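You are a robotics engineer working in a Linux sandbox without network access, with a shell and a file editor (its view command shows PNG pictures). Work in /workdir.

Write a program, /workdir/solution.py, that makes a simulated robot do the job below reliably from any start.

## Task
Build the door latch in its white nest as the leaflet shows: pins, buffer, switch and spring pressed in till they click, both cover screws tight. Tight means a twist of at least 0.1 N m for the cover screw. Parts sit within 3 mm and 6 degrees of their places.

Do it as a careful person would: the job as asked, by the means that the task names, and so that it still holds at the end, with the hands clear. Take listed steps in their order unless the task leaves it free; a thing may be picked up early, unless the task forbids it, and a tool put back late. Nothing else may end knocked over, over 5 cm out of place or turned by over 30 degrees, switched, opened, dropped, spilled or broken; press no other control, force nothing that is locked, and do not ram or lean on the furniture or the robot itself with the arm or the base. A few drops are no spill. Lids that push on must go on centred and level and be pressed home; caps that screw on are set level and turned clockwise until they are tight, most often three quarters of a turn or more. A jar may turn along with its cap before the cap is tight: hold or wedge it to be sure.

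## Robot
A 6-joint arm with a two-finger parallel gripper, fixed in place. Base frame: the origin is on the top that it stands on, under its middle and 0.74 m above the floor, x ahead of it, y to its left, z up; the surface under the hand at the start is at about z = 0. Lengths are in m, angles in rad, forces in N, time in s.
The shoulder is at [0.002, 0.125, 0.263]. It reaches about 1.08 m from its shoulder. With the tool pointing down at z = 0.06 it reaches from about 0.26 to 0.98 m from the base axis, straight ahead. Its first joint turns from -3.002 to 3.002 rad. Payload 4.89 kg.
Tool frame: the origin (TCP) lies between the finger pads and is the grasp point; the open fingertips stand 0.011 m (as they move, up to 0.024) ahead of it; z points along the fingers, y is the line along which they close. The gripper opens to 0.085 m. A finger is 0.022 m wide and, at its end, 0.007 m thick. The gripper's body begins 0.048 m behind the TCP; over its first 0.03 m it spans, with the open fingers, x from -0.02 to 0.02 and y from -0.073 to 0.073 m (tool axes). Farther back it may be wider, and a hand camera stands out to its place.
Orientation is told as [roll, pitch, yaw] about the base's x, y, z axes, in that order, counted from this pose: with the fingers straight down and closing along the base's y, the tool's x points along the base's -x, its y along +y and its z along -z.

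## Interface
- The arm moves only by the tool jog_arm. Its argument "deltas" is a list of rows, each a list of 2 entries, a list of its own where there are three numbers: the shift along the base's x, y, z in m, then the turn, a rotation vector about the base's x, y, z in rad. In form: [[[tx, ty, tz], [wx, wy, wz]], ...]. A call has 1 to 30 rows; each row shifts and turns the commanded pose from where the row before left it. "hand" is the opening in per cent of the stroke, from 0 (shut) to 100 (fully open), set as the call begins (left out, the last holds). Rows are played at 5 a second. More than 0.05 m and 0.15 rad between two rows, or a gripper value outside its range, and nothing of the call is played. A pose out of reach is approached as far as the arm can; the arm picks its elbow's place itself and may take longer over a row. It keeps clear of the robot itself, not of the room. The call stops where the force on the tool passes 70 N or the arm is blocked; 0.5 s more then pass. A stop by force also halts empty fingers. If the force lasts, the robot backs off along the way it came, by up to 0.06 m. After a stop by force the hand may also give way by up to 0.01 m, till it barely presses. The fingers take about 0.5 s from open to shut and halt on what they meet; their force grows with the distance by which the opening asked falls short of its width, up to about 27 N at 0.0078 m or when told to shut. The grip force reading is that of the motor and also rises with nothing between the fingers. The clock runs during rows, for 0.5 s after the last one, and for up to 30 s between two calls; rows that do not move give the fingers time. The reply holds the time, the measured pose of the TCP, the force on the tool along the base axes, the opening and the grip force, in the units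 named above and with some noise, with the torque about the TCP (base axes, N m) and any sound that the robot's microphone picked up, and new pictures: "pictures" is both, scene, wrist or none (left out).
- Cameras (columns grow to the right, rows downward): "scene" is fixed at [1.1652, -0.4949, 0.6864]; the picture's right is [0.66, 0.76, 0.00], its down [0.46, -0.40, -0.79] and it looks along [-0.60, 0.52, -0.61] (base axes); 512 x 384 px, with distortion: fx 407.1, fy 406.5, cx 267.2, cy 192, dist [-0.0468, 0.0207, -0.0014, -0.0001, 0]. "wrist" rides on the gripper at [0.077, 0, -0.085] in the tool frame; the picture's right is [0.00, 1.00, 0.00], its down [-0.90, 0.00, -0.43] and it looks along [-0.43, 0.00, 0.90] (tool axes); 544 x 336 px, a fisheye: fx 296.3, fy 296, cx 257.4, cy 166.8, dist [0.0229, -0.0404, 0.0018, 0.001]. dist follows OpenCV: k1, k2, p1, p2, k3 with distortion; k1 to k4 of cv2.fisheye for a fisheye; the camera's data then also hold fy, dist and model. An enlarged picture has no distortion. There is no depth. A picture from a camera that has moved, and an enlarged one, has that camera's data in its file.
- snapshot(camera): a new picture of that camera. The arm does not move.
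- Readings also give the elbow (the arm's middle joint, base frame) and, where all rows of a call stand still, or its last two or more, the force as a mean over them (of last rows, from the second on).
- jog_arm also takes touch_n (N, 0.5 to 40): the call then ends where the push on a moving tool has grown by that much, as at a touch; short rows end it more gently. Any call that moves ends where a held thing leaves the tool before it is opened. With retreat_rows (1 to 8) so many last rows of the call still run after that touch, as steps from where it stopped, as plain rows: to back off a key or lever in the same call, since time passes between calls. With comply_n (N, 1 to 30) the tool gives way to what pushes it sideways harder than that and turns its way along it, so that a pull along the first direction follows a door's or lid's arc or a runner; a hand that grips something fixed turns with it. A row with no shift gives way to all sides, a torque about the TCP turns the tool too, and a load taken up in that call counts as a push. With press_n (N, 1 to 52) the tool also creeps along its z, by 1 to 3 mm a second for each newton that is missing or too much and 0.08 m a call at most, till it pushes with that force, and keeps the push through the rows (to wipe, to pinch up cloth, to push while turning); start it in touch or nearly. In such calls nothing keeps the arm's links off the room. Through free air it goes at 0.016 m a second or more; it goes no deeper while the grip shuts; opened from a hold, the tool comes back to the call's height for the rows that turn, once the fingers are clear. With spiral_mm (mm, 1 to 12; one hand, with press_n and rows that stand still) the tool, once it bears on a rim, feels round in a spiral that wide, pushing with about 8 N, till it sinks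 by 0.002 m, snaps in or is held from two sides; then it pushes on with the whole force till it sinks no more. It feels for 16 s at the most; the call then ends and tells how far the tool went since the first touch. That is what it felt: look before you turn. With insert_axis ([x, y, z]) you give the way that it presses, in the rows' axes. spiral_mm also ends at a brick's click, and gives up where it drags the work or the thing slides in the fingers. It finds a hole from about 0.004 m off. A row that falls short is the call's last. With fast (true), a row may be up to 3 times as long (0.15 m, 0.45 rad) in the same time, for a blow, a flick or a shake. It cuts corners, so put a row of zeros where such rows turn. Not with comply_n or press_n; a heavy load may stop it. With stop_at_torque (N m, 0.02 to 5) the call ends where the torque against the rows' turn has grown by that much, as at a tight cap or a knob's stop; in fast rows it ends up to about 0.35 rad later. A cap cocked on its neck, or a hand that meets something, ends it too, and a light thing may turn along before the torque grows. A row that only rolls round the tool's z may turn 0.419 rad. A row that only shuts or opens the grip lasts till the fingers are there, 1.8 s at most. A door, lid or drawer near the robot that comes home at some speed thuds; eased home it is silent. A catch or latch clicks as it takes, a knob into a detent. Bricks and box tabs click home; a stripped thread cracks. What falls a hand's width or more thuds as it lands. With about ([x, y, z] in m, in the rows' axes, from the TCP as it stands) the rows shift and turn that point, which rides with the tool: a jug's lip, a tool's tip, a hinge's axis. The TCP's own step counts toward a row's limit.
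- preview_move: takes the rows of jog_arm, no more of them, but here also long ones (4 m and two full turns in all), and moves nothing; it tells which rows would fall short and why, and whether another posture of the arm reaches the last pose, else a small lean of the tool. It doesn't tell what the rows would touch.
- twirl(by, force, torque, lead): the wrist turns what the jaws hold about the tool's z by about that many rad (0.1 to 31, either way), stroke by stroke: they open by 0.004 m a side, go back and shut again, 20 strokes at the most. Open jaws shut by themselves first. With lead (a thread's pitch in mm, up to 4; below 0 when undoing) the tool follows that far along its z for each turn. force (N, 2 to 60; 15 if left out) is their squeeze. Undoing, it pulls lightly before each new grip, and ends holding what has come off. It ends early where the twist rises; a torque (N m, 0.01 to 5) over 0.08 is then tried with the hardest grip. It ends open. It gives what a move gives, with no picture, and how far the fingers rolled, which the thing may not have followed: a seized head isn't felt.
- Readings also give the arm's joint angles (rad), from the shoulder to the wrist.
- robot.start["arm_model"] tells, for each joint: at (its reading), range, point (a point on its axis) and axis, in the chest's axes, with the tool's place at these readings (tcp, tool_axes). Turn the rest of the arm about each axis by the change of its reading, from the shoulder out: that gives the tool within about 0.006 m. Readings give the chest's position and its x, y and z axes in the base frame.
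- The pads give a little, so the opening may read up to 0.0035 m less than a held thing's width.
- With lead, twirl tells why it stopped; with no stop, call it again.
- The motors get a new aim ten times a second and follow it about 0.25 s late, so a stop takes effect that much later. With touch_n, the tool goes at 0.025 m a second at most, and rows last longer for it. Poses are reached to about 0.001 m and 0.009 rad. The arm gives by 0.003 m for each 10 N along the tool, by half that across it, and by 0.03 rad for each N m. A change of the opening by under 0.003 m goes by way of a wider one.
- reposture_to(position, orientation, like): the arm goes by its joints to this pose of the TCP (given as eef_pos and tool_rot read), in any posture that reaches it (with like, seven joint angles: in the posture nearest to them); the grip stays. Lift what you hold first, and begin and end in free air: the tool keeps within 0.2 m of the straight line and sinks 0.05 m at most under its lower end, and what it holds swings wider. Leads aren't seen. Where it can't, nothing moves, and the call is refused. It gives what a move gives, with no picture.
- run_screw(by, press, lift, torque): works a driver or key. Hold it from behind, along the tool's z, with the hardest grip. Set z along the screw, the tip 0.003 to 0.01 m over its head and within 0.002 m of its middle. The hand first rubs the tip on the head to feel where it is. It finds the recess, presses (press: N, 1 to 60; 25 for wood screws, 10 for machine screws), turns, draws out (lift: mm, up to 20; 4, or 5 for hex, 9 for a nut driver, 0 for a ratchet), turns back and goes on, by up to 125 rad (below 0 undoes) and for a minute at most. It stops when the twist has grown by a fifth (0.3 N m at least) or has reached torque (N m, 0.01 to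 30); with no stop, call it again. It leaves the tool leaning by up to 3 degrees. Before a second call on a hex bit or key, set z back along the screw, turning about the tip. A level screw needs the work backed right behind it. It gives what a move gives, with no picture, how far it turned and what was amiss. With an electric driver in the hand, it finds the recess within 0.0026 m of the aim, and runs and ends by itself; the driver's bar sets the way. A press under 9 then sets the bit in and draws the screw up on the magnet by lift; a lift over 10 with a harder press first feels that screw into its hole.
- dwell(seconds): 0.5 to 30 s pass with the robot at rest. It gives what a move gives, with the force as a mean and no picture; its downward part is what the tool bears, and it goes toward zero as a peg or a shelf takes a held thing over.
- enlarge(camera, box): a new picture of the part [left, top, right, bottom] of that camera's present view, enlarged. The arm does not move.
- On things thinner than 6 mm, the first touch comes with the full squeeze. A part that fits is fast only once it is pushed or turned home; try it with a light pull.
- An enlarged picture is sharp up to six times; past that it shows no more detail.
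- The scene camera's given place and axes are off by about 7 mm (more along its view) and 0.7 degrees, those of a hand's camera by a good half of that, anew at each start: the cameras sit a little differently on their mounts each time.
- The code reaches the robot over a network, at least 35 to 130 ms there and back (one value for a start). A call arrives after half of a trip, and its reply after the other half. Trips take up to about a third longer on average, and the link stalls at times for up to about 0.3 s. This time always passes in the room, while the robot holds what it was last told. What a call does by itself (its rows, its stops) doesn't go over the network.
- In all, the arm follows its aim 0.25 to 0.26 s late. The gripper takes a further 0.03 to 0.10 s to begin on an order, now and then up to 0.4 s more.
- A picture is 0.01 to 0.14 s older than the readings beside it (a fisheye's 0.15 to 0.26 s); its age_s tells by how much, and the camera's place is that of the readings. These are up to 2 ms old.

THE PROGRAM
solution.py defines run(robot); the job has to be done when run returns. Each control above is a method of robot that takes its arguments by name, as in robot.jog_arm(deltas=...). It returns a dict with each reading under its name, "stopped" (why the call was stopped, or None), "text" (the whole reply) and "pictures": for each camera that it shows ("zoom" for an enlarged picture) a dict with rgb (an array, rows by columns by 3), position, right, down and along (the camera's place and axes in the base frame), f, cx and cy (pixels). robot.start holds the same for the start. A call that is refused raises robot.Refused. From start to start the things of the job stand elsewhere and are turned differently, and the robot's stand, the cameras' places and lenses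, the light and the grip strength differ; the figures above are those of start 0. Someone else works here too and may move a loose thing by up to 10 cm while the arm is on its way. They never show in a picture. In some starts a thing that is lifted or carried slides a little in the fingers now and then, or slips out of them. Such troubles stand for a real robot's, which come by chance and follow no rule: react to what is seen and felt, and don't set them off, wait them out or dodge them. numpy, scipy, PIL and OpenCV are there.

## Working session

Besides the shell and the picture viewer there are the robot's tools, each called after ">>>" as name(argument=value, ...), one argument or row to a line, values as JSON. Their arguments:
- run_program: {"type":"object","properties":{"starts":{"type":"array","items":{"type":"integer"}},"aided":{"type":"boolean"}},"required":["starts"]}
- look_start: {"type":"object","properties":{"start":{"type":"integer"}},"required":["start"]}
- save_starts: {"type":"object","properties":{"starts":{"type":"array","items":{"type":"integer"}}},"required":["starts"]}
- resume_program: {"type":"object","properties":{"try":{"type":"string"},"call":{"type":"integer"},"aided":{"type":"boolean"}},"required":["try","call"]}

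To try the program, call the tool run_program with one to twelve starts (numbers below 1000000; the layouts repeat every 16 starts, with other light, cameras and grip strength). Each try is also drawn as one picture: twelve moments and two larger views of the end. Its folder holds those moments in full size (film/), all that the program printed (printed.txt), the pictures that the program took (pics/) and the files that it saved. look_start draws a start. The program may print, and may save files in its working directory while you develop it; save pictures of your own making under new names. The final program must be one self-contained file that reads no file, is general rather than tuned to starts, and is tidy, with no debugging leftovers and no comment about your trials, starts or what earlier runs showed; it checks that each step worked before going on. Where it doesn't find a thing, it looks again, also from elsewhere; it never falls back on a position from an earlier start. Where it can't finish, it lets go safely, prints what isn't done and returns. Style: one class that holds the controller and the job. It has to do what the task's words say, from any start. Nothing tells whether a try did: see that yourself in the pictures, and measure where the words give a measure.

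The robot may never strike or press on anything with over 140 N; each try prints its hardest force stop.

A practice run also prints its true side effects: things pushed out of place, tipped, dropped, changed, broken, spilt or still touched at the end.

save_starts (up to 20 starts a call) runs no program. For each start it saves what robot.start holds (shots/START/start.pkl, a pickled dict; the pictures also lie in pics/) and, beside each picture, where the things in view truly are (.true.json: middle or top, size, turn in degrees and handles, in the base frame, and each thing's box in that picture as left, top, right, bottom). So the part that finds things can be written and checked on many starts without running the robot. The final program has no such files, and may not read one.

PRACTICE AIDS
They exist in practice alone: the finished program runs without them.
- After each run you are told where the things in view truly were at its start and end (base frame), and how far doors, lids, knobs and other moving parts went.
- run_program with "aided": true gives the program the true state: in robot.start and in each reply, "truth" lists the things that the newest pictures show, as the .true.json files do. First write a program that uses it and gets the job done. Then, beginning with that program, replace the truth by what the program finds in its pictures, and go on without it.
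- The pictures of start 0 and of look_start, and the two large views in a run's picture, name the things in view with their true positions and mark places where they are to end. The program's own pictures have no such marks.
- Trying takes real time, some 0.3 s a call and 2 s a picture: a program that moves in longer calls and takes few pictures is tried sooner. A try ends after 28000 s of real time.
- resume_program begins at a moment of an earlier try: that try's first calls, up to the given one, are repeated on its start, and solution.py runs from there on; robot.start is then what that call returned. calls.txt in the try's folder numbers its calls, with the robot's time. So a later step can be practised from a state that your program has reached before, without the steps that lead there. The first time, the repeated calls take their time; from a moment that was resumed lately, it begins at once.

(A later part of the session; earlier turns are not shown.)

```bash
cd /workdir; sed -n 420,760p src/ctrl.py
```

```text
        """The best of the fits that begin at these poses, as a thing."""
        others = [(thing.shape, thing.where) for thing in self.fixed.values() if thing.kind in ("nest", "tray")]
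        fits = [fit(self.shapes[kind], where, views, slack, (2, 1.5, 1, 0.7, 0.5), others=others) for where in poses]
        for item in fits:
            item.evidence += 5 * (item.where[2, 2] > 0.95)
        best = max(fits, key=lambda item: item.evidence)
        thing = self.thing(kind, best.where, best.agreement * min(1, 0.4 + self.colour_share(kind, views, best.where)))
        thing.evidence = best.evidence
        thing.sure = thing.agreement > 0.52 and any(np.linalg.norm((view.cam - best.where)[:3, 3]) < 300 for view in views)
        return thing

    def likeliest(self, kind, poses, views):
        """The best fit of a part that lies level; near other things, where that fits badly, of one that leans."""
        thing = self.best_fit(kind, poses, views)
        middle = apply(thing.where, thing.shape.middle)
        top = self.floors(middle, thing.shape.radius + 5)[-1]
        if thing.agreement < 0.7 and top > 0 and len(views) > 1:
            ray = (views[0].cam[:3, 3] - middle) / (views[0].cam[2, 3] - middle[2])
            poses = [shifted(thing.where, (height - thing.where[2, 3]) * ray) for height in np.arange(0, top + 9, 5)] + poses
            leaning = self.best_fit(kind, poses, views, LEANING)
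            thing = leaning if leaning.agreement > thing.agreement + 0.1 else thing
        return thing

    def recognise(self, kind, views, centre):
        """The likeliest pose of a small part near a point."""
        shape, poses = self.shapes[kind], []
        step = float(np.clip(1.6 / pixels_per_mm(views[0], centre), 0.4, 0.8))
        for floor in self.floors(centre):
            for rank, rest in enumerate(self.rests[kind]):
                count = 1 if shape.round and abs(rest[2, 2]) > 0.99 else 24
                found = match(shape, spun(shifted(rest, (0, 0, floor)), count), views, centre, shape.radius * 0.8, step)
                poses += [(score * (1 if rank else 1.2), where) for score, where in found[:2]]
        poses = [where for _, where in sorted(poses, key=lambda item: -item[0])[:6]]
        poses += [where for where in self.sockets(kind) if np.linalg.norm(where[:2, 3] - centre[:2]) < 10]
        return self.likeliest(kind, poses, views)

    def sockets(self, kind):
        """The poses in which a round part can stand in a hole of the tray."""
        if "tray" not in self.fixed or kind not in SHANKS:
            return []
        radius, length = SHANKS[kind]
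        holes = [(x, y, TRAY_TOP) for x, y, bore in TRAY_HOLES if bore > radius]
        holes += [(*p, BUSH_TOP) for p in BUSHES if kind == "screw"]
        return [self.fixed["tray"].where @ flat(x, y, top - length) for x, y, top in holes]

    def covering(self, views, point, margin):
        """The views that show a point, and all within `margin` mm of it."""
        return [view for view in views
                if in_picture(view, project(view, point), margin * pixels_per_mm(view, point))
                and sample(view.open, project(view, point)[None, None])[0, 0] > 0.5]

    def update(self, views, wanted):
        """Brings the list of loose parts up to date with these pictures; the wanted kinds are sought all over them."""
        for view in views:
            view.tone = tones(view, self.grey)
            self.mask(view, [thing for thing in self.fixed.values() if thing.kind not in ("nest", "tray")])
            view.open = view.free
        spots, kept = [], []
        for thing in self.loose:
            middle = apply(thing.where, thing.shape.middle)
            seeing = self.covering(views, middle, 0.6 * thing.shape.radius)
            if not seeing:
                kept.append(thing)
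            elif thing.kind in SHANKS:
                spots.append((0.059, middle))
            elif thing.kind in FACES:
                kept += [t for t in [self.likeliest(thing.kind, [thing.where], seeing)] if t.agreement > 0.5]
        self.loose = kept
        missing = [step.kind for step in STEPS[len(self.built):]]
        for kind in missing:
            if not any(thing.kind == kind for thing in self.loose):
                if kind in FACES and kind in wanted:
                    self.spot_large(kind, views)
                elif kind in SMALL and kind in HUES:
                    self.spot_coloured(kind, views)
        for view in views:
            self.mask(view, [*self.fixed.values(), *self.built, *self.loose])
            spots += [(strength, on_plane(view, pixel, 12)) for strength, pixel in busy_spots(view)]
        spots += [(0.05, where[:3, 3]) for where in self.sockets("screw")]
        thorough = any(kind in wanted for kind in SHANKS)
        self.spot_grey([spot for spot in spots if thorough or spot[0] > 0.055], [k for k in SHANKS if k in missing], views)

    def spot_coloured(self, kind, views):
        """Looks for a small part where the pictures have most of its colour."""
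        spots = []
        for view in views:
            scale = pixels_per_mm(view, on_plane(view, np.array(view.rgb.shape[1::-1]) / 2, 0))
            colour = cv2.GaussianBlur(likeness(view.tone, HUES[kind]) * view.open, (0, 0), 3 * scale)
            _, peak, _, pixel = cv2.minMaxLoc(colour)
            if peak > 0.2:
                spots.append((peak, on_plane(view, pixel, 10)))
        for _, centre in sorted(spots, key=lambda spot: -spot[0])[:3]:
            seeing = self.covering(views, centre, 5)
            thing = seeing and self.recognise(kind, seeing, centre)
            if thing and thing.agreement > 0.3:
                self.loose.append(thing)
                return

    def spot_large(self, kind, views):
        """Looks for a large part all over the pictures."""
        shape, found = self.shapes[kind], []
        for view in views:
            self.mask(view, [*self.fixed.values(), *self.built, *self.loose])
            centre = on_plane(view, np.array(view.rgb.shape[1::-1]) / 2, 0)
            span = 0.6 * len(view.rgb) / pixels_per_mm(view, centre)
            found += match(shape, spun(np.eye(4), int(shape.radius * 1.4)), [view], centre, span, 1.8, FACES[kind])[:1]
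        fits = [self.likeliest(kind, [where], seeing) for _, where in sorted(found, key=lambda item: -item[0])[:4]
                for seeing in [self.covering(views, apply(where, shape.middle), 0)] if seeing]
        self.loose += sorted((thing for thing in fits if thing.agreement > 0.45), key=lambda thing: -thing.agreement)[:1]

    def spot_grey(self, spots, kinds, views):
        """Tries these kinds of part at each (strength, place); a strong spot is kept even if they fit it badly."""
        tried = []
        for strength, centre in sorted(spots, key=lambda spot: -spot[0]):
            seeing = self.covering(views, centre, 5)
            if not seeing or len(tried) > 30 or any(np.linalg.norm((centre - other)[:2]) < 5 for other in tried):
                continue
            if any(np.linalg.norm((apply(thing.where, thing.shape.cloud) - centre)[:, :2], axis=1).min() < 4
                   for thing in self.loose):
                continue
            tried.append(centre)
            found = [self.recognise(kind, seeing, centre) for kind in kinds
                     if self.colour_share(kind, seeing, flat(*centre[:2])) > 0.3]
            found = [thing for thing in found if thing.sure or thing.agreement > (0.3 if strength > 0.06 else 0.6)]
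            if found:
                thing = max(found, key=lambda item: item.evidence)
                if all(self.apart(thing, other) for other in self.loose + self.built):
                    self.loose.append(thing)

    @staticmethod
    def apart(thing, other):
        """Whether two things take up different room."""
        points = (thing.shape.cloud + thing.shape.centre) / 2
        return inside(other.shape, apply(inv(other.where) @ thing.where, points)).mean() < 0.1

    def survey(self):
        """Finds the nest, the furniture and the parts."""
        scene, top = self.find_nest()
        views = [top] + self.overview(WHOLE_TABLE)
        self.grey = table_colour(views)
        self.find_furniture(views + [scene])
        self.calibrate([top])
        for view in views:
            self.remount(view)
        self.find_furniture(views + [scene])
        self.update(views, GRIPS)

    def search(self, kind, near, effort):
        """Looks for a part that is not where it was: first round that place, then over ever more of the table."""
        if effort == 0 and near is not None:
            x, y = apply(inv(self.fixed["nest"].where), near)[:2]
            spots = [(x, y)]
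        else:
            xs, ys = ((-330, -110, 110, 330), (110, -140)) if effort < 2 else ((-440, -220, 0, 220, 440), (190, -30, -250))
            spots = [(x * (-1) ** row, y) for row, y in enumerate(ys) for x in xs]
        self.update(self.overview(spots), [kind])

    def find(self, kind):
        """A loose part of this kind, seen from close by."""
        effort, near, earlier = 0, None, []
        if self.lost is not None:
            self.loose.append(self.thing(kind, self.lost, 3))
            self.lost = None
        for _ in range(14):
            options = [thing for thing in self.loose if thing.kind == kind
                       or {kind, thing.kind} == {"pin", "screw"} and not thing.sure]
            if not options:
                if effort == 3:
                    break
                self.search(kind, near, effort)
                effort += 1
                continue
            guess = max(options, key=lambda thing: thing.agreement + thing.sure + 0.3 * (thing.kind == kind))
            centre, radius, views = apply(guess.where, guess.shape.middle), guess.shape.radius, []
            for _ in range(2 if kind in SMALL or self.floors(centre, radius)[-1] > 0 else 1):
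                if self.go_to_see(centre, 175 + radius, avoid=views + earlier):
                    views.append(self.look([centre], radius + (20 if guess.agreement < 3 else 35)))
            self.loose = [thing for thing in self.loose if views or thing is not guess]
            self.update(views, [kind])
            earlier = views
            here = [thing for thing in self.loose if np.linalg.norm(apply(thing.where, thing.shape.middle) - centre) < 15]
            for thing in here:
                if thing.kind == kind and thing.sure:
                    return thing
            self.loose = [thing for thing in self.loose if thing.sure or not any(thing is other for other in here)]
            near = centre if guess.kind == kind and guess.agreement > 0.55 else near
        raise Unfinished(f"no {kind} was found")

    # ----- taking and carrying -----

    def plan(self, part, targets, options, short=0.0):
        """The best of these holds with which the part can be picked up and brought to one of the target poses.

        Where the fingers have no room there, they may stop `short` above it."""
        spins = spun(np.eye(4), 24 if part.shape.round else 1)
        own = np.column_stack([part.shape.cloud, np.zeros(len(part.shape.cloud))])
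        best = Bag(cost=np.inf)
        rooms = {}

        def hazard(tool, boxes):
            key = tuple((apply(tool, (0, 0, 15))[:2] / 25).round())
            if key not in rooms:
                rooms[key] = self.obstacles(part, np.array(key) * 25)
            return self.hazard(tool, boxes, rooms[key]) + 3 * sum(remoteness(tool, bad) < 30 for bad in self.failures)

        for hold in options:
            if hold.cost > best.cost - 1:
                break
            tools = [tool for tool in (part.where @ spin @ hold.tool for spin in spins)
                     if tool[2, 2] < -0.3 and abs(tool[2, 1]) < 0.4]
            if not tools:
                continue
            local = np.column_stack([apply(inv(hold.tool), own[:, :3]), own[:, 3]])
            local[:, 1] = np.abs(local[:, 1])
            if any(box_gap(local, low, high) < 0.6 for low, high, _ in hand_boxes(hold.width + 2, hold.width + 6)):
                continue
            cost, spare, pick = min(((hazard(tool, hand_boxes(hold.width, hold.width + spare)) + (spare < 9) * 0.6, spare, tool)
                                     for tool in tools for spare in (9, 5)), key=lambda item: item[0])
            if hold.cost + cost < best.cost:
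                boxes = hand_boxes(hold.width, hold.width + hold.spare)
                more, target = min(((hazard(shifted(target, height * UP) @ hold.tool, boxes) + 1.5 * (height > 0), target)
                                    for target in targets for height in {0, short}), key=lambda item: item[0])
                if hold.cost + cost + more < best.cost:
                    best = Bag(cost=hold.cost + cost + more, hold=hold, pick=pick, opening=hold.width + spare, target=target)
        return best if best.cost < np.inf else None

    def pick(self, part, plan):
        """Takes a last look at the part, grips it and lifts it; True if it is in the hand."""
        self.opening = plan.opening
        self.failures.append(plan.pick)
        if not self.travel(self.raised(shifted(plan.pick, 42 * UP), 0)):
            return False
        seen = self.best_fit(part.kind, [part.where], [self.look(apply(part.where, part.shape.hull))], (1, 1, *ON_TABLE[2:]))
        if seen.agreement < 0.45:
            return False
        grasp = seen.where @ inv(part.where) @ plan.pick
        if part.shape.round and abs(part.where[2, 2]) > 0.99:
            grasp = shifted(plan.pick, (seen.where - part.where)[:3, 3])
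        if not (self.move(shifted(grasp, 28 * UP), 2) and self.close_on(part.kind, grasp, plan.hold)):
            self.rise()
            return False
        self.failures.pop()
        self.loose = [thing for thing in self.loose if thing is not part]
        self.rise(36)
        return True

    def close_on(self, kind, grasp, hold):
        """Lowers the open fingers round a thing and shuts them; True if they hold something of the right width."""
        opening = self.opening
        if not (self.feel(grasp, 4, 5) and self.move(grasp, (0.6, 0.6, 0.45))) and (self.tool - grasp)[2, 3] > 1.3:
            return False
        if hold.width > 5:
            self.set_opening(hold.width - 1.5)
        self.set_opening(0)
        if self.width < 2 or abs(self.width - hold.width) > hold.slack:
            self.set_opening(opening)
            return False
        miss = (inv(self.tool) @ grasp)[:3, 3] * (1, 0, 1)
        self.held = Bag(kind=kind, shape=self.shapes[kind], where=shifted(inv(hold.tool), miss), width=hold.width,
                        spare=hold.spare, origin=grasp @ inv(hold.tool), meant=inv(hold.tool))
        return True

    def look_at_hold(self, gauged=False):
        """Finds how the thing sits in the fingers, in which it may have slid or swung."""
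        held = self.held
        view = self.look(apply(self.tool @ held.where, held.shape.points), 10)
        fits = []
        pads = (0, 0, tip_reach(held.width) - 5)
        tilts = np.arange(-2, 3) * min(0.14, 5 / held.shape.radius)
        for tilt, slide in [(0, 0), *itertools.product(tilts, (0,) if gauged else (-3, 0, 2, 4, 6, 9))]:
            guess = shifted(turned(held.where, (0, tilt, 0), pads), slide * -self.tool[2, :3])
            fits.append(fit(held.shape, view.tool @ guess, [view], (1, 0.3, 0.15 if gauged or not fits else 1, 0.015, 0.04, 0.015),
                            (1.5, 1, 0.7, 0.5, 0.5), view.tool))
        found = max(fits, key=lambda item: item.agreement + 0.1 * (item is fits[0]))
        if found.agreement > 0.4:
            held.where = inv(view.tool) @ found.where
        return found.agreement

    def carrying(self, target, height):
        """The tool's pose that holds the thing this high over its target."""
        return shifted(target, height * UP) @ inv(self.held.where)

    def height_over(self, target):
        return (self.tool @ self.held.where)[2, 3] - target[2, 3]

    def release(self):
        """Lets go and draws the hand up."""
        opening, self.lost, self.held = self.width + self.held.spare, self.tool @ self.held.where, None
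        self.set_opening(opening)
        self.rise()

    def set_down(self, targets):
        """Sets the held part down at the handiest of these poses on the table, or else on whatever is under it."""
        obstacles, boxes = self.obstacles(), hand_boxes(self.width, self.width + self.held.spare)
        for target in sorted(targets, key=lambda where: self.hazard(self.carrying(where, 2), boxes, obstacles))[:3]:
            if self.travel(self.carrying(target, 20)):
                break
        self.feel(shifted(self.tool, -(apply(self.tool @ self.held.where, self.held.shape.hull)[:, 2].min() + 6) * UP), 3)
        self.release()

    def free_spot(self, part=None):
        """A place on the table in easy reach, with room all round, and beyond it for a leaning hand."""
        spots = plan_grid(self.fixed["nest"].where @ flat(0, -30), 270, 180, 30).reshape(-1, 3)
        taken = self.obstacles(part)
        room = cKDTree(taken.fine[:, :2]).query(spots[:, :2])[0]
        beyond = cKDTree(taken.tall[:, :2]).query((spots + 200 * unit(spots))[:, :2])[0]
        return spots[np.argmax(np.minimum(room, 110) + np.minimum(beyond, 170) - np.abs(np.linalg.norm(spots, axis=1) - 480) / 6)]

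    def laid_out(self, shape, attitude, spot):
        """Poses in which a shape, turned like this, touches the table at a spot; if it lies, its foot is to the robot."""
        poses = [shifted(where, (*(spot - apply(where, shape.middle))[:2], -apply(where, shape.hull)[:, 2].min()))
                 for where in spun(attitude, 12)]
        return [where for where in poses if abs(where[2, 2]) > 0.9 or abs(wrap(heading(where[:3, 2]) - heading(spot))) < 0.6]

    def put_aside(self):
        """Sets the held part down in the open, as it lay before."""
        self.rise()
        self.set_down(self.laid_out(self.held.shape, self.held.origin, self.free_spot()))

    def restage(self, part):
        """Moves a part that cannot go to its place as it lies into the open, and sets it as upright as can be."""
        spot, shape = self.free_spot(part), part.shape
        least = part.where[2, 2] + (0.1 if np.linalg.norm(apply(part.where, shape.middle) - spot) < 50 else -0.3)
        ways = [(rest, holds(part.kind)) for rest in self.rests[part.kind][shape.round:]
                if rest[2, 2] > least and not 0.35 < rest[2, 2] < 0.95]
        if least > part.where[2, 2]:
            axis = unit(np.cross(part.where[:3, 2] + 0.01 * part.where[:3, 1], UP))
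            ways += [(pose(turn=angle * axis) @ part.where, rough_holds(part)) for angle in (1.5, 1.1)]
        for attitude, options in ways + [(part.where, rough_holds(part))]:
            targets = [where @ spin for where in self.laid_out(shape, attitude, spot)
                       for spin in spun(np.eye(4), 4 if shape.round else 1)]
            plan = self.plan(part, targets, options)
            if plan:
                if self.pick(part, plan):
                    self.set_down([plan.target])
                return
        raise Unfinished(f"the {part.kind} cannot be gripped where it lies")

    # ----- building -----

    def lower(self, step, target):
```

```bash
cd /workdir; sed -n 760,1070p src/ctrl.py
```

```text
    def lower(self, step, target):
        """Carries the held part over its place and presses it down gently; True if its guide has taken it."""
        for _ in range(3):
            if not self.travel(self.carrying(target, step.entry + 14)):
                return False
            self.look_at_hold()
            if abs(self.width - self.held.width) > 2.5 or angle_between((self.tool @ self.held.where)[:3, 2], UP) > 0.25:
                return False
            tolerance = 0.4 if step.kind in SMALL else 0.9
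            if self.move(self.carrying(target, step.entry + 2.5), (tolerance, tolerance, 1.2)):
                self.press(step.push, 3 + int(step.entry / 3))
                if not self.clicked and self.height_over(target) > step.taken:
                    self.press(7, 3, spiral_mm=2.5)
                if self.clicked or self.height_over(target) < step.taken:
                    return True
            self.rise(step.entry + 14 - self.height_over(target))
        return False

    def free_turn(self, target):
        """The longest clockwise turn that the hand is free to give the held thing: its first pose and its angle."""
        obstacles = self.obstacles(near=target[:3, 3])
        boxes = hand_boxes(self.held.width, self.held.width + self.held.spare)
        spins = [target @ spin for spin in spun(np.eye(4), 24)][::-1]
        free = [self.clearance(self.carrying(spin, 0), boxes, obstacles) > 0.4 for spin in spins]
        runs = [list(itertools.takewhile(lambda k: free[k % 24], range(first, first + 19))) for first in range(24)]
        run = max(runs, key=len) or [23]
        return spins[run[0]], np.radians(15) * (len(run) - 1)

    def helix(self, start, angle, step, lead=0.0):
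        """The tool's poses as the held thing turns clockwise about its own foot, and sinks by `lead` in a turn."""
        foot = (start @ self.held.where)[:3, 3]
        return [shifted(turned(start, -part * UP, foot), -part / (2 * np.pi) * lead * UP)
                for part in np.linspace(0, angle, int(abs(angle) / step) + 2)[1:]]

    def press_home(self, part, step):
        """Presses on a part with the fingertips; gives how far it stands above its place."""
        self.opening = step.straddle
        boxes = hand_boxes(step.straddle, step.straddle)
        top = apply(part.where, step.top) + tip_reach(step.straddle) * UP
        obstacles = self.obstacles(part, top)
        tool = max((shifted(spin, top) for spin in spun(FINGERS_DOWN, 24)),
                   key=lambda tool: min(self.clearance(tool, boxes, obstacles), 3) - np.linalg.norm(rotvec(tool @ inv(self.tool))) / 9)
        if not self.travel(shifted(tool, 32 * UP)):
            return np.inf
        self.move(shifted(tool, 14 * UP))
        self.feel(shifted(tool, -3 * UP), 4)
        self.press(15 if step.clicks else 6, 6)
        excess = self.tool[2, 3] - tool[2, 3]
        self.rise()
        return excess

    def inspect(self, kind, target, heights):
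        """Looks for a part on its guide, at about these heights over its place; gives its pose, or None."""
        shape, others = self.shapes[kind], [(thing.shape, thing.where) for thing in self.built]
        guesses = [shifted(target, height * UP) @ flat(0, 0, 0, turn)
                   for height in heights for turn in ((0,) if shape.round else (0, 0.1, -0.1))]
        views = [self.look(apply(target, shape.hull), 10)]
        while True:
            fits = [fit(shape, where, views, (0.5, 0.5, 1, 0.02, 0.02, 1e-3 if shape.round else 0.06), others=others)
                    for where in guesses]
            found = max(fits, key=lambda item: item.agreement + 0.04 * (item is fits[0]))
            off = inv(target) @ found.where
            seen = found.agreement > 0.5 and np.linalg.norm(off[:2, 3]) < 2.5
            if seen and abs(heading(off[:3, 0])) < 0.04 or len(views) == 3 or not self.go_to_see(
                    apply(target, shape.middle), 175 + shape.radius, (0.35, 0.1), avoid=views):
                return found.where if seen else None
            views.append(self.look(apply(target, shape.hull), 10))

    def sits(self, step, target, home):
        """Checks a part that has been let go at its place, and presses it home unless it is known to be there."""
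        part = self.thing(step.kind, target)
        for presses in range(3):
            where = self.inspect(step.kind, target, (0,) if home else np.arange(0, step.taken + 4, 2))
            if where is None and not (step.clicks and self.clicked):
                return False
            self.lost = target if where is None else where
            turn = 0 if part.shape.round else heading((inv(target) @ self.lost)[:3, 0])
            if abs(turn) > np.radians(5) and not self.clicked:
                return False
            if home or step.kind == "screw":
                part.where, self.lost = target @ flat(0, 0, 0, turn), None
                self.built.append(part)
                return True
            home = presses < 2 and (abs(self.press_home(part, step)) < (0.7 if step.clicks else 1.2) or self.clicked)
        return False

    def set_in(self, step, target):
        """Sets the held part into its place and makes sure that it sits; True if it does."""
        self.clicked = False
        target, span = self.free_turn(target) if step.kind == "screw" else (target, 0)
        try:
            if not self.lower(step, target):
                self.put_aside()
                return False
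            if span:
                self.jog(self.helix(self.tool, span, 0.145), 2, press_n=3, insert_axis=DOWN)
            elif step.clicks and step.kind != "switch" and not self.clicked:
                self.press(10)
            home = self.clicked if step.clicks else self.height_over(target) < 1
            self.release()
        except Slipped:
            self.rise()
            if np.linalg.norm((self.lost - target)[:2, 3]) > 8:
                return False
            home = self.clicked
        return self.sits(step, shifted(target, -span / (2 * np.pi) * PITCH * UP), home)

    def install(self, step):
        """Does one step of the leaflet, and begins it again wherever the part gets away."""
        seat = self.fixed["nest"].where @ flat(0, 0, NEST_TOP) @ step.seat
        if step.kind == "lever":
            seat[:3, :3] = self.built[-1].where[:3, :3]
        options = switch_holds() if step.kind == "switch" else [hold for hold in holds(step.kind) if hold.tool[2, 2] < 0]
        self.failures = []
        for _ in range(12):
            part = self.find(step.kind)
            plan = self.plan(part, [seat @ spin for spin in spun(np.eye(4), 24 if part.shape.round else 1)], options, step.short)
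            try:
                if plan is None:
                    self.restage(part)
                elif self.pick(part, plan):
                    if self.set_in(step, plan.target):
                        return
                    self.failures.append(plan.target @ plan.hold.tool)
            except Slipped:
                self.rise()
        raise Unfinished(f"the {step.kind} would not go in")

    # ----- the screwdriver -----

    def find_block(self):
        """Finds the screwdriver's block from close by; gives the screwdriver's pose in it."""
        for _ in range(3):
            stand, views = self.fixed.get("tool"), []
            for _ in range(2 if stand else 0):
                if self.go_to_see(apply(stand.where, (0, 0, 60)), 380, (0.6, 0.4, 0.8), avoid=views):
                    views.append(self.look(apply(stand.where, self.shapes["block"].hull), 15))
                    driver = views[-1].tool @ self.held.where if self.held else stand.where @ flat(0, 0, TIP_IN_BLOCK)
                    views[-1].screens.append((self.shapes["driver"], driver))
            if views:
                found = fit(self.shapes["block"], stand.where, views, (4, 4, 1e-3, 1e-5, 1e-5, 0.05), (8, 6, 4, 3, 2, 1.5, 1, 1))
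                if found.agreement > 0.55:
                    stand.where = found.where
                    return found.where @ flat(0, 0, TIP_IN_BLOCK)
            self.find_furniture(self.overview(WHOLE_TABLE) + [make_view(self.robot.snapshot(camera="scene")["pictures"]["scene"])])
        raise Unfinished("the screwdriver's block was not found")

    def take_driver(self):
        """Draws the screwdriver out of its block."""
        for _ in range(4):
            rest = self.find_block()
            obstacles = self.obstacles(self.fixed["tool"], rest[:3, 3])
            cost, hold = min(((hold.cost + sum(self.hazard(shifted(rest, height * UP) @ hold.tool, hand_boxes(42, 66), obstacles)
                                               for height in (0, 72)), hold) for hold in driver_holds()), key=lambda item: item[0])
            if cost == np.inf:
                break
            self.opening = hold.width + 22
            grasp = rest @ hold.tool
            with contextlib.suppress(Slipped):
                if self.travel(shifted(grasp, 70 * UP)) and self.close_on("driver", grasp, hold):
                    self.held.spare = 20
                    self.jog(self.line(self.tool, shifted(self.tool, 70 * UP), 9), 2)
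                    self.rise(15)
                    self.fixed["tool"].shape = self.shapes["block"]
                    return
            self.rise(70)
        raise Unfinished("the screwdriver could not be taken")

    def return_driver(self):
        """Stands the screwdriver in its block again."""
        for _ in range(4):
            block = self.find_block()
            rest = max((block @ spin for spin in spun(np.eye(4), 2)), key=lambda where: where[:3, 0] @ self.held.origin[:3, 0])
            if not self.travel(self.raised(self.carrying(rest, BLOCK_TOP + 15), 0)):
                continue
            self.look_at_hold()
            self.move(self.carrying(rest, BLOCK_TOP), (1, 1, 2))
            stands = not self.feel(self.carrying(rest, -6), 5, 5)
            if self.height_over(rest) > 20:
                self.press(7, 3, spiral_mm=6)
                stands = not self.feel(self.carrying(rest, -6), 5, 5)
            if stands and self.height_over(rest) < 20:
                self.release()
                self.rise(30)
                self.fixed["tool"].shape = self.shapes["tool"]
                return
            self.rise(BLOCK_TOP + 15 - self.height_over(rest))
        raise Unfinished("the screwdriver would not go back into its block")

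    def gauge_tip(self, spot):
        """Finds where the bit's tip is, by a touch on a flat place and a look."""
        if not self.travel(self.carrying(spot, 30)):
            raise Unfinished("the screwdriver could not be brought to the latch")
        self.look_at_hold()
        self.feel(self.carrying(spot, -12), 3)
        self.press(5, 3)
        self.held.where = inv(self.tool) @ shifted(self.tool @ self.held.where, -self.height_over(spot) * UP)
        self.rise(24)
        self.look_at_hold(gauged=True)

    def twist(self):
        """The torque, in N m, with which the screw holds against the bit."""
        lever = (self.tool @ self.held.where - self.tool)[:3, 3] / 1000
        return self.reply["torque"][2] - np.cross(lever, self.force)[2]

    def swept(self, first):
        """How far the held thing has turned clockwise from a pose."""
        return (0.3 - heading((inv(first) @ self.tool @ self.held.where)[:3, 0])) % (2 * np.pi) - 0.3

    def engage(self, first, level):
        """Sets the bit into the screw's recess, where its tip should come to `level`; gives the height that it has."""
        for attempt in range(4):
            self.move(self.carrying(first, level + RECESS + 2.5), (0.7, 0.7, 1.5))
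            self.press(7, 4)
            if attempt % 2 and self.height_over(first) > level + 1.4:
                self.press(7, 3, spiral_mm=2.5)
            height = self.height_over(first)
            if height < level + 1.4:
                break
            self.rise(22)
            self.look_at_hold()
        return height

    def stroke(self, first, span):
        """Turns the screw that the bit bears on till `span` past its first pose; True once it is tight."""
        if self.jog(self.helix(self.tool, span, 0.3, PITCH), fast=True, stop_at_torque=0.1):
            return False
        for _ in range(int((span + 0.1 - self.swept(first)) / 0.14)):
            self.jog(self.helix(self.tool, 0.14, 0.145), 3, press_n=12, insert_axis=DOWN)
            if self.twist() > TIGHT:
                return True
        return False

    def drive(self, screw):
        """Runs a screw down with the bit, stroke by stroke of the wrist, till it is tight with its head on the cover."""
        latch = self.fixed["nest"].where @ flat(0, 0, NEST_TOP)
        head = flat(*screw.where[:2, 3], latch[2, 3] + HEAD_TOP)
        inward = 16 * unit((latch - head)[:3, 3] @ latch[:3, 0] * latch[:3, 0])
        level = apply(screw.where, (0, 0, 16))[2] - head[2, 3] - RECESS
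        for _ in range(7):
            if self.sagging():
                self.return_driver()
                self.take_driver()
            first, span = self.free_turn(head)
            span = (span + 0.01) // (np.pi / 2) * np.pi / 2
            if not span:
                break
            self.gauge_tip(shifted(first, inward + (COVER_TOP - HEAD_TOP) * UP))
            for count in range(int(60 / span)):
                height = self.engage(first, level)
                if not max(level - 1.4 if count else -9, -RECESS - 1.2) < height < level + 1.4:
                    level += (height > level and not count) * 1.0
                    break
                level = max(height - span / (2 * np.pi) * PITCH, -RECESS)
                tight = self.stroke(first, span)
                if tight and height < 2 - RECESS:
                    screw.where = shifted(head, -16 * UP)
                    self.rise(30)
                    return
                if tight or self.sagging():
                    break
                lifted = shifted(self.tool, 8 * UP)
                self.jog([lifted] * 2 + self.helix(lifted, -self.swept(first), 0.4), 1, fast=True)
            self.rise(30)
        raise Unfinished("a screw could not be tightened")

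    def sagging(self):
        """Whether the screwdriver has slid so far in the fingers that it should be gripped anew."""
        return (self.held.where - self.held.meant)[2, 3] > 16

    def tighten_screws(self):
        self.take_driver()
        try:
            for screw in self.built[-2:]:
                self.drive(screw)
            self.return_driver()
        except Slipped:
            raise Unfinished("the screwdriver slipped out of the hand") from None

    # ----- the job -----

    def finish(self):
        """Puts away whatever is in the hand and draws the arm clear."""
        with contextlib.suppress(Slipped):
            if self.held and self.held.kind == "driver":
                self.rise()
                self.return_driver()
            elif self.held:
                self.put_aside()
        self.rise(60)

    def build(self):
        jobs = [("finding the parts", self.survey),
                *[(f"setting in the {step.kind}", functools.partial(self.install, step)) for step in STEPS],
                ("tightening the screws", self.tighten_screws), ("clearing away", self.finish)]
        while jobs:
            try:
                jobs[0][1]()
            except (Unfinished, self.robot.Refused) as trouble:
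                print(f"Stopped, as {trouble}. Not done: {', '.join(name for name, _ in jobs)}.")
                with contextlib.suppress(Unfinished, self.robot.Refused):
                    self.finish()
                return
            jobs.pop(0)
        print("The latch is built and both screws are tight.")
```

```bash
cd /workdir; cat src/parts.py; cat src/dev.py; cat src/x_all.py; cat tmp/rep.py; cat tmp/tr.sh; cat mk.sh
```

```text
from vision import *

# ---------------------------------------------------------------------------
# The kit.  Each part's frame is parallel to the latch's when the part is in place.
# ---------------------------------------------------------------------------

NEST_TOP = 20
PLATE = 3.9
DOWELS = ((-52, -28), (52, -30))
PIVOTS = ((-26, -8), (28, 10))
POSTS = ((-52, 28), (52, 28))
TRAY_TOP, BUSH_TOP, BLOCK_TOP = 14, 26, 70
COVER_TOP, HEAD_TOP, THREAD, PITCH, RECESS = 25.8, 30, 6, 1, 2.4
TIP_IN_BLOCK = 6
TRAY_HOLES = ((-64, 23, 4.4), (-64, -23, 4.4), (-20, 23, 3.6), (-20, -23, 3.6), (36, -23, 3.6))
BUSHES = ((24, 23), (62, 23))
LEAFLET_UP = pose(turn=np.full(3, 2 * np.pi / 3 / np.sqrt(3)))
BUFFER_HOLE, SWITCH_HOLE, SPRING_HOLE = (0, 17), (-28, 23), (50, -14)


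def kit_shapes():
    stub = [(1.9, 0), (2.7, 0.8), (2.7, 3.75)]
    plate = [(-65, -36), (-59, -42), (-14, -42), (-7, -31), (-7, -4), (0, 0), (7, -4), (7, -36), (12, -42),
             (59, -42), (65, -36), (65, 36), (59, 42), (-59, 42), (-65, 36)]
    holes = ([(*p, 4.15) for p in DOWELS] + [(*p, 3.95) for p in PIVOTS]
             + [(*p, 3.1) for p in (BUFFER_HOLE, SWITCH_HOLE, SPRING_HOLE)])
    cover = [(-61, 33), (-58, 36), (58, 36), (61, 33), (61, 19), (40, -1), (20, -1), (12, 3), (-8, 3),
             (-17, -18), (-36, -18), (-61, 19)]
    claw = [(2, 15.8), (33, 15.8), (37.8, 11.8), (37.8, 5.2), (20, 5.2), (16.7, -1), (20, -7.2), (40.3, -7.2),
            (40.3, -14.8), (38.2, -16.8), (2, -16.8)] + ring(0, 0, 14.8, 250, 110, 11)
    pawl = [(-11.7, -4), (-11.6, -36.9), (-19.4, -36.9), (-19.4, -41), (-16.5, -44.6), (-3, -44.6), (0, -42),
            (0, -15.7)] + ring(0, 0, 10.8, -36, 160, 14)
    lever = [(-3.4, 9.3), (1.6, 9.6), (49.1, -15.4), (53.9, -20.3), (51.9, -28.2), (44, -31), (3.9, -12.9),
             (-1.1, -28.9), (-8.1, -30.8), (-12, -27.8), (-9.9, 0), (-8.1, 5.7)]
    pad = [(-11, -38), (11, -38)] + ring(7, -4, 4, 0, 90, 5) + ring(-7, -4, 4, 90, 180, 5)
    backing = [(0, -6), (12, -6), (14, -10), (14, -38), (18, -43), (31, -46), (62, -92), (0, -92)]
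    links = [(0, -39), (13, -39), (14, -92), (0, -92)]

    def tabs(x):
        return [piece for side in (-1, 1) for piece in (
            block(*sorted((side * x, side * (x + 22))), -11.7, 11.7, 0, 3.5),
            lathe(side * (x + 12), 0, [(4.7, 3.5), (4.7, 6.5)]))]

    return {
        "nest": solid(block(-78, 78, -55, 55, 0, 17.8), block(-75, 75, -52, 52, 0, NEST_TOP, seen=False), *tabs(78),
                      *[lathe(*p, [(3.95, NEST_TOP), (3.95, 26.7), (2, 29.6)]) for p in DOWELS], spacing=1.5),
        "tray": solid(block(-84, 84, -44, 44, 0, TRAY_TOP, TRAY_HOLES), *tabs(84),
                      *[lathe(*p, [(4.5, TRAY_TOP), (4.5, BUSH_TOP)], 3.2) for p in BUSHES], spacing=1.5),
        "tool": solid(block(-52.5, 52.5, -35, 35, 0, BLOCK_TOP), block(-21, 21, -21, 21, 100, 226),
                      block(-16, 16, -32, 32, BLOCK_TOP, 114, seen=False), spacing=4),
        "block": solid(block(-52.5, 52.5, -35, 35, 0, BLOCK_TOP, [(0, 0, 5.3)]), spacing=2),
        "driver": solid(lathe(0, 0, [(0.5, 0), (2.7, 4), (2.7, 13), (3.4, 13.5), (3.4, 45)]),
                        block(-21.3, 21.3, -13, 13, 124.3, 189.5), block(-20.5, 20.5, -20.5, 20.5, 110, 220, seen=False),
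                        block(-4.5, 4.5, -31.5, 31.5, 98, 106, seen=False), spacing=1.5),
        "finger": solid(block(0, 6.8, -38, 0, -11, 11), prism(backing, -8, 8), prism(links, -18, 18), spacing=3),
        "stand": solid(block(-150, 150, -300, 130, 0, 100), lathe(60, 0, [(76, 100), (60, 330)]), spacing=6),
        "leaflet": solid(prism([(-96.5, 0), (96.5, 0), (38.5, 265)], -210, 210), spacing=5),
        "frame": solid(prism(plate, 0, PLATE, holes), block(-34, 34, 38.6, 42, PLATE, 20.1),
                       *[lathe(*p, [(6.5, PLATE), (6.5, 23)], 3.25) for p in POSTS],
                       *[lathe(*p, [(4, PLATE), (4, 5), (2.8, 5.8)]) for p in ((-13, -20), (22, -25))], spacing=1.3),
        "pin": solid(lathe(0, 0, [(2.8, 0), (3.8, 1), (3.8, 3.7), (7, 3.7), (7, 5.7), (5, 5.7), (5, 20.6),
                                  (3.55, 22.4), (3.55, 26.3), (2, 29.2)]), spacing=0.6),
        "buffer": solid(lathe(0, 0, stub + [(7.5, 3.75), (7.5, 15.75), (6, 17.75)]), spacing=0.6),
        "switch": solid(lathe(0, 0, stub), block(-10.75, 10.75, -4.75, 4.75, 3.8, 16.4),
                        block(-1.8, 3.8, -11.7, -4.75, 7.9, 13.4),
                        *[block(x - 1.4, x + 1.4, 4.75, 8.9, 8.7, 9.5) for x in (-7, 0, 7)], spacing=0.7),
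        "spring": solid(lathe(0, 0, stub), block(-4.8, 4.8, -5.8, 5.8, 4.1, 15.8),
                        block(-21.4, -19.3, -5.8, 5.8, 4, 16), block(-19.3, -4.8, -4, 4, 6.3, 14.3, seen=False),
                        spacing=0.7),
        "claw": solid(prism(claw, 0, 9.85, [(0, 0, 5.35)]), lathe(0, 0, [(9, 9.85), (9, 16.1)], 5.35)),
        "pawl": solid(prism(pawl, 0, 9.85, [(0, 0, 5.45)]), lathe(-5.9, -24, [(2.5, 9.85), (2.5, 14.7), (1.2, 15.9)])),
        "lever": solid(prism(lever, 0, 5.75, [(0, 0, 5.35), (-6, -24, 3.1)]),
                       lathe(46, -23.2, [(6, 5.75), (6, 18.7), (5.3, 19.6)])),
        "cover": solid(prism(cover, 0, 2.8, [(*p, 3.6) for p in POSTS] + [(*p, 4) for p in PIVOTS]),
                       block(-19.8, 11.8, 14.3, 19.8, 2.8, 16.6), spacing=1.3),
        "screw": solid(lathe(0, 0, [(2.2, 0), (2.9, 0.8), (2.9, 12), (5.5, 12), (5.5, 14.5), (4.2, 16)]), spacing=0.5),
    }


def grip(point, angles, width, cost=0.0, foot=None):
    """A way to hold a part: a point just under the top of the gripped faces and the headings of the closing line.

    `foot` is the height at which the same faces can be held from below."""
    return Bag(point=point, angles=np.radians(angles), width=width, cost=cost, foot=foot)


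ALONG_X, ALONG_Y, ALL_ROUND = (0, 180), (90, 270), range(0, 360, 20)
GRIPS = {
    "frame": [grip((0, 40.3, 14.2), ALONG_Y, 3.4)] + [grip((*p, 20), ALL_ROUND, 13, 12) for p in POSTS],
    "pin": [grip((0, 0, 18), (90,), 10)],
    "buffer": [grip((0, 0, 13.5), (90,), 15, foot=6.5)],
    "switch": [grip((1, -3.5, 11.3), ALONG_Y, 16.5, 3), grip((0, 0, 12.5), ALONG_X, 21.5, foot=7)],
    "spring": [grip((0, 0, 14), ALONG_Y, 11.6, foot=7), grip((-8.3, 0, 13.5), ALONG_X, 26.2, 6, foot=7)],
    "claw": [grip((0, 0, 14.5), ALL_ROUND, 18), grip((12, -0.5, 7.5), ALONG_Y, 32.6, 2, foot=2.5)],
    "pawl": [grip((0, 0, 7.5), (-20, -12, 160, 168), 21.6, foot=2.5), grip((-5.8, -26, 7.5), ALONG_X, 11.6, 1, foot=2.5),
             grip((-5.9, -24, 13.5), ALL_ROUND, 5, 6)],
    "lever": [grip((24, -12.1, 4), (64, 244), 17.4, foot=2), grip((46, -23.2, 16), ALL_ROUND, 12, 6)],
    "cover": [grip((-4, 17.05, 14), ALONG_Y, 5.5), grip((-4, 17.05, 14), ALONG_X, 31.6, 6)],
    "screw": [grip((0, 0, 14.5), (90,), 11), grip((0, 0, 7), (90,), 5.8, 15, foot=4)],
}
HUES = {"pawl": (0.22, 0.75), "lever": (-0.5, -0.46), "switch": (0.85, 0.03), "spring": (-0.48, 0.27),
        "tray": (0.12, 0.19), "block": (0.28, 0.34), "tool": (1.07, 0.09)}
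FACES = {"frame": PLATE, "cover": 2.8, "claw": 9.85, "pawl": 9.85, "lever": 5.75}
SHANKS = {"pin": (3.8, 3.7), "buffer": (2.7, 3.75), "screw": (2.9, 12)}
SMALL = ("switch", "spring", "buffer", "pin", "screw")


def step(kind, place, entry, taken, top, straddle=0.0, clicks=False, yaw=0.0, push=6.0, short=0.0):
    """A step of the leaflet: a part and its place on the frame.

    `entry` above that place it first meets its guide, and below `taken` the guide has it.  It is lowered
    with the force `push`; the fingers must have room round it down to `short` above its place.
    `top` is where the fingertips, `straddle` apart, can press on it."""
    return Bag(kind=kind, seat=flat(*place, np.radians(yaw)), entry=entry, taken=taken, top=top, straddle=straddle,
               clicks=clicks, push=push, short=short)


STEPS = [
    step("frame", (0, 0, 0), 9.6, 4.5, (0, 12, PLATE), push=4),
    *[step("pin", (*pivot, 0.2), 3.7, 2.4, (0, 0, 29.2), clicks=True) for pivot in PIVOTS],
    step("buffer", (*BUFFER_HOLE, 0.2), 3.7, 2.4, (0, 0, 17.75), clicks=True),
    step("switch", (*SWITCH_HOLE, 0.2), 3.7, 2.7, (0, 0, 16.4), clicks=True, short=12),
    step("spring", (*SPRING_HOLE, 0.2), 3.7, 2.4, (0, 0, 15.8), clicks=True),
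    step("claw", (*PIVOTS[0], 6), 23.4, 8, (0, 0, 16.1), 13, push=4, short=5),
    step("pawl", (*PIVOTS[1], 6), 23.4, 7.5, (0, 0, 9.85), 13, yaw=-1, push=4, short=6.5),
    step("lever", (*PIVOTS[1], 16), 13.4, 3.5, (0, 0, 5.75), 13, push=4),
    step("cover", (0, 0, 23), 6.4, 2.5, (-4, 17, 16.6), push=4),
    *[step("screw", (*post, 14 + THREAD), 5.8, 1.5, (0, 0, 16), push=4) for post in POSTS],
]

# ---------------------------------------------------------------------------
# The hand.
# ---------------------------------------------------------------------------

FINGERS_DOWN = np.diag([-1.0, 1.0, -1.0, 1.0])
STROKE = 85.0
POLE_HEADING = -2.15


def tip_reach(opening):
    """How far the fingertips stand ahead of the tool's origin."""
    return np.sqrt(57.5 ** 2 - (opening / 2 - 5.5) ** 2) - 33.3


def hand_boxes(inner, outer):
    """Boxes (low, high, margin) round the hand's half at y > 0 while it opens from inner to outer."""
    tip = tip_reach(inner)
    return [(np.array(low, float), np.array(high, float), margin) for low, high, margin in (
        ((-11, inner / 2, -30), (11, outer / 2 + 7, tip), 0),
        ((-7.5, inner / 2, -30), (7.5, outer / 2 + 14, tip - 4.5), 0),
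        ((-14, inner / 2, -48), (14, outer / 2 + 40, tip - 34), 1),
        ((-20, 0, -80), (20, 73, -48), 2),
        ((-42, 0, -200), (42, 62, -78), 2),
        ((20, 0, -115), (100, 26, -68), 2))]


def hold_at(point, angle, width, pitch, depth, side=0.0, cost=0.0, spare=4.5, slack=2.5):
    """The tool's pose, in a thing's frame, with its fingertips `depth` past a point and `side` beside it.

    The fingers should shut to within `slack` of the width, and open by `spare` to let go."""
    tail = pose(turn=(0, pitch, 0)) @ FINGERS_DOWN @ pose((side, 0, depth - tip_reach(width)))
    return Bag(tool=flat(*point, angle - np.pi / 2) @ tail, width=width, cost=cost, spare=spare, slack=slack)


@functools.cache
def holds(kind):
    """All the ways to hold a part by a pair of its faces, the best first."""
    found = []
    for grip, pitch, depth, side in itertools.product(
            GRIPS[kind], np.radians((0, 10, -10, 20, -20, 30, -30, 45, -45, 60, -60, 75, -75, 90, -90)),
            (9, 7, 5, 4, 3, 2, 1.2, 0.5), (0, 4, -4, 8, -8)):
        cost = grip.cost + 8 * abs(pitch) + 4 * np.exp(-depth / 2.5) + (side / 6) ** 2 - depth / 20
        for angle in grip.angles:
            found.append(hold_at(grip.point, angle, grip.width, pitch, depth, side, cost))
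            if grip.foot:
                found.append(hold_at((*grip.point[:2], grip.foot), angle, grip.width, pitch + np.pi, depth, side, cost + 20))
    return sorted(found, key=lambda hold: hold.cost)


def rough_holds(part):
    """Pinches of a part just as it lies, whatever faces they meet; the narrow and deep ones first."""
    centre, cloud = apply(part.where, part.shape.centre), apply(part.where, part.shape.cloud)
    found = []
    for angle, pitch, depth, side in itertools.product(
            np.radians(range(0, 360, 15)), np.radians((0, 20, -20, 40, 60)), (6, 3, 0, -3), (0, 8, -8)):
        tips = hold_at(centre, angle, 0, pitch, depth + tip_reach(0), side).tool
        met = apply(inv(tips), cloud)
        met = met[(np.abs(met[:, 0]) < 11.5) & (met[:, 2] < 0.5)]
        if len(met) > 9 and np.ptp(met[:, 1]) < 70 and met[:, 2].min() < -3:
            width, middle = np.ptp(met[:, 1]), centre + (met[:, 1].min() + met[:, 1].max()) / 2 * tips[:3, 1]
            cost = width / 3 + 4 * abs(pitch) + (side / 6) ** 2 - depth / 2
            found.append(hold_at(middle, angle, width, pitch, depth, side, cost, 9, width))
            found[-1].tool = inv(part.where) @ found[-1].tool
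    return sorted(found, key=lambda hold: hold.cost)


def switch_holds():
    """The holds that fit between the switch's neighbours: the front halves of its ends between the pads' corners."""
    return [hold_at((0, 0, 11.2), angle, 21.5, 0, 0, side, spare=3.2) for angle, side in ((0, -11), (np.pi, 11))]


def driver_holds():
    """The ways to hold the screwdriver from behind; best are those from which the camera sees the bit."""
    return sorted((hold_at((0, 0, 192), angle, width, pitch, 22, cost=cost + 20 * abs(pitch) + (pitch < 0))
                   for angles, width, cost in ((ALONG_Y, 42, 0), (ALONG_X, 45, 6)) for angle in np.radians(angles)
                   for pitch in np.radians((0, 4, -4, 8, -8, 12, -12, 16, -16, 22, -22))), key=lambda hold: hold.cost)
import pickle,time,traceback,os
class Spy:
    def __init__(s,robot):
        s.r=robot; s.start=robot.start; s.Refused=robot.Refused; s.n=0; s.f=open('trace.txt','w'); s.truth=robot.start.get('truth'); s.clock=0; s.calls=[]
    def say(s,*a):
        s.f.write(f'[{s.n} {s.clock:.0f}s] '+' '.join(str(x) for x in a)+'\n'); s.f.flush()
    def __getattr__(s,name):
        def call(**k):
            r=getattr(s.r,name)(**k); s.n+=1; s.clock=r.get('clock',s.clock)
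            if r.get('truth'): s.truth=r['truth']
            skip=('clock','eef_pos','tool_rot','ft_force','torque','width','grasp_force','joint angles','elbow','chest','mean force','joints allow')
            extra=[l for l in r['text'].split('\n') if l and not l.startswith(skip)] if name not in('enlarge','snapshot') else []
            s.calls.append((s.n,name,k,{a:b for a,b in r.items() if a not in('pictures','truth')}))
            if extra or r.get('stopped'): s.say('   ',name,{a:(round(b,2) if isinstance(b,float) else b) for a,b in k.items() if a not in('deltas','hand')},'|',' / '.join(extra)[:300],'F',r.get('ft_force'),'w',r.get('width'))
            return r
        return call
def fmt(m):
    return ' '.join(f'{x:.2f}' for x in m[:3,3])+' /'+' '.join(f'{x:.1f}' for x in np.degrees(rotvec(m)))+';'
class Dev(LatchBuilder):
    def __init__(s,robot):
        s.spy=Spy(robot); s.say=s.spy.say; s.views=[]; s.t0=time.time(); s.tag=''; s.marks={}
        s.resumed=robot.start.get('clock',9)>1
        if s.resumed:
            L=pickle.load(open(RESUME[0],'rb')); s.spy.start=L['start']; s.spy.n=RESUME[1]
        LatchBuilder.__init__(s,s.spy)
        if s.resumed:
            S=L['marks'][RESUME[1]]
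            for k,v in pickle.loads(S['all']).items(): setattr(s,k,v)
            s.mount=S['mount']
            for t in [*s.fixed.values(),*s.loose,*s.built]+([s.held] if s.held else []): t.shape=s.shapes[t.kind]
            s.jog([],settle=1)
    def look(s,*a,**k):
        v=LatchBuilder.look(s,*a,**k)
        s.views.append(dict(n=s.spy.n,tag=s.tag,jpg=cv2.imencode('.png',v.rgb)[1],cam=v.cam,tool=v.tool,f=v.f,c=v.c,width=s.held.width if s.held else s.width,truth=s.spy.truth,held=s.held and (s.held.kind,s.held.where.copy())))
        return v
    def state(s):
        things=[*s.fixed.values(),*s.loose,*s.built]+([s.held] if s.held else [])
        for t in things: t.shape=None
        blob=pickle.dumps({k:v for k,v in vars(s).items() if k not in('spy','say','views','t0','marks','robot','shapes','rests','reply','resumed','hand_picture')})
        for t in things: t.shape=s.shapes[t.kind]
        return dict(all=blob,mount=s.mount,given=s.given_mount,arm=s.arm,grey=s.grey,fixed={k:t.where for k,t in s.fixed.items()},loose=[(t.kind,t.where,t.agreement,t.sure) for t in s.loose],built=[(t.kind,t.where) for t in s.built],n=s.spy.n)
    def mark(s,name):
        s.marks[s.spy.n]=s.state(); s.say('MARK',name,f'real {time.time()-s.t0:.0f} cpu {time.process_time():.0f}')
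    def save(s):
        pickle.dump(dict(views=s.views,marks=s.marks,state=s.state(),start=s.robot.start,calls=s.spy.calls),open('log.pkl','wb'))
    def world(s):
        return ' '.join(f"{t.kind}:{t.agreement:.2f}{'!' if t.sure else ''}"+(f"(t{np.degrees(angle_between(t.where[:3,2],UP)):.0f})" if t.where[2,2]<0.99 else '') for t in s.loose)
    def true(s,kind,near):
        name={'driver':'screwdriver'}.get(kind,kind)
        T=[t for t in s.spy.truth or [] if name in t['name']]
        if not T: return None
        t=min(T,key=lambda t:np.linalg.norm(np.array(t['centre'])[:2]*1000-near[:2]))
        return {k:t[k] for k in t if k in('centre','foot_top_z','yaw','tilt')}
def logged(name,before=None,after=None):
    def f(s,*a,**k):
        t=time.process_time(); b=before(s,*a,**k) if before else ''
        try: r=getattr(LatchBuilder,name)(s,*a,**k)
        except Unfinished as e:
            s.say(name,'UNFINISHED',e); raise
        except Slipped:
            s.say(name,'SLIPPED',fmt(s.lost),fmt(s.tool)); raise
        s.say(name,*(after(s,r,b,*a,**k) if after else [r]),f'cpu{time.process_time()-t:.0f}' if time.process_time()-t>1.5 else '')
        return r
    setattr(Dev,name,f)
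def tip(s): return fmt(s.tool@s.held.where) if s.held else 'EMPTY'
logged('survey',after=lambda s,r,b:[fmt(s.fixed['nest'].where),list(s.fixed),s.world()])
logged('search',after=lambda s,r,b,kind,near,effort:[kind,effort,s.world()])
logged('find',lambda s,kind:s.mark('find '+kind),lambda s,r,b,kind:[kind,fmt(r.where),round(r.agreement,2)])
logged('plan',after=lambda s,p,b,part,targets,o,short=0:[part.kind,len(targets),p and (round(float(p.cost),1),fmt(p.hold.tool),p.opening)])
logged('pick',after=lambda s,r,b,part,plan:[r,round(s.width,1)])
logged('close_on',after=lambda s,r,b,kind,grasp,hold:[r,round(s.width,1),hold.width,fmt(inv(grasp)@s.tool)])
logged('look_at_hold',lambda s,**k:s.held.where.copy(),lambda s,r,w,**k:[fmt(pose(-w[:3,3])@s.held.where@inv(w)@pose(w[:3,3])),round(r,2)])
logged('lower',after=lambda s,r,b,step,target:[r,s.held and fmt(inv(target)@s.tool@s.held.where),s.force,s.clicked])
logged('press_home',after=lambda s,r,b,*a:[round(r,2),s.clicked])
logged('inspect',after=lambda s,r,b,kind,target,heights:[r is not None and fmt(inv(target)@r),s.true(kind,target[:3,3])])
for n in 'set_in restage set_down put_aside take_driver return_driver drive sits'.split(): logged(n)
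logged('free_turn',after=lambda s,r,b,t:[fmt(r[0]),round(r[1],2)])
logged('find_block',after=lambda s,r,b:[fmt(r),s.true('driver',r[:3,3])])
logged('gauge_tip',after=lambda s,r,b,spot:[fmt(s.held.where)])
logged('engage',after=lambda s,r,b,first,level:[round(r,2),'level',round(level,2),fmt(inv(first)@s.tool@s.held.where),s.force])
logged('stroke',after=lambda s,r,b,first,span:[r,fmt(inv(first)@s.tool@s.held.where),round(s.swept(first),2),round(s.twist(),3),s.force])
logged('install',after=lambda s,r,b,step:['DONE',step.kind,f'real {time.time()-s.t0:.0f} cpu {time.process_time():.0f}'])
_travel=LatchBuilder.travel
def travel(s,goal):
    r=_travel(s,goal)
    if not r: s.say('travel failed',fmt(goal))
    return r
Dev.travel=travel
def move(s,goal,tolerance=0.7):
    n=s.spy.n; r=LatchBuilder.move(s,goal,tolerance)
    if s.spy.n-n>7 or not r: s.say('move',r,s.spy.n-n,tolerance)
    return r
Dev.move=move
def run(robot):
    d=Dev(robot)
    try:
        d.build()
    except Exception:
        d.say(traceback.format_exc()); print(traceback.format_exc()[-600:])
    try:
        r=d.robot.snapshot(camera='scene'); d.say('END',f'real {time.time()-d.t0:.0f} cpu {time.process_time():.0f}')
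    finally:
        d.save()
import sys; sys.path.insert(0,'/workdir/tmp')
from fk import *
def getviews(b,L,lo,hi):
    out=[]
    for v in views(L):
        if lo<=v.n<=hi:
            v.cam=v.tool@b.mount; v.tone=tones(v,b.grey)
            v.screens=[(b.shapes["finger"], v.tool @ flat(0, 0, 0, side) @ flat(0, v.width / 2, tip_reach(v.width)) @ LEAFLET_UP) for side in (0, np.pi)]
            out.append(v)
    return out
def show(ims,name,cols=4,size=400):
    ims=[cv2.resize(i,(size,size)) for i in ims]
    while len(ims)%cols: ims.append(np.zeros_like(ims[0]))
    cv2.imwrite(name,np.vstack([np.hstack(ims[i:i+cols]) for i in range(0,len(ims),cols)])[...,::-1])
def world(b): return ' '.join(f"{t.kind}:{t.agreement:.2f}{'!' if t.sure else ''}@{t.where[0,3]:.0f},{t.where[1,3]:.0f}"+(f"(t{np.degrees(angle_between(t.where[:3,2],UP)):.0f})" if t.where[2,2]<0.99 else '') for t in b.loose)
#!/bin/bash
# tr.sh run from to [width]
awk -F'[][ ]' -v a=$2 -v b=$3 '$2>=a && $2<=b' /workdir/runs/$1/trace.txt | sed -e 's/the force on the tool changed by as much as was asked; the commanded pose now lies on the row.s line, as far along as the tool got/TOUCH/' -e 's/; the commanded pose is now the measured one//' -e "s/, 'insert_axis': \[0, 0, -1\]//" -e 's/the tool went since the first touch/went/' -e 's/it sank and bears again, or is held from two sides/SANK/' -e 's/stopped in row/row/' -e 's/    jog_arm//' -e "s/'//g" | cut -c1-${4:-200}
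#!/bin/bash
# mk.sh experiment [run mark]
echo "RESUME=('/workdir/runs/$2/log.pkl',${3:-0})" > tmp/resume.py
python3 build.py src/geom.py src/vision.py src/parts.py src/ctrl.py src/dev.py tmp/resume.py src/$1.py && python3 -m pyflakes solution.py 2>/dev/null | head; python3 -m py_compile solution.py
```

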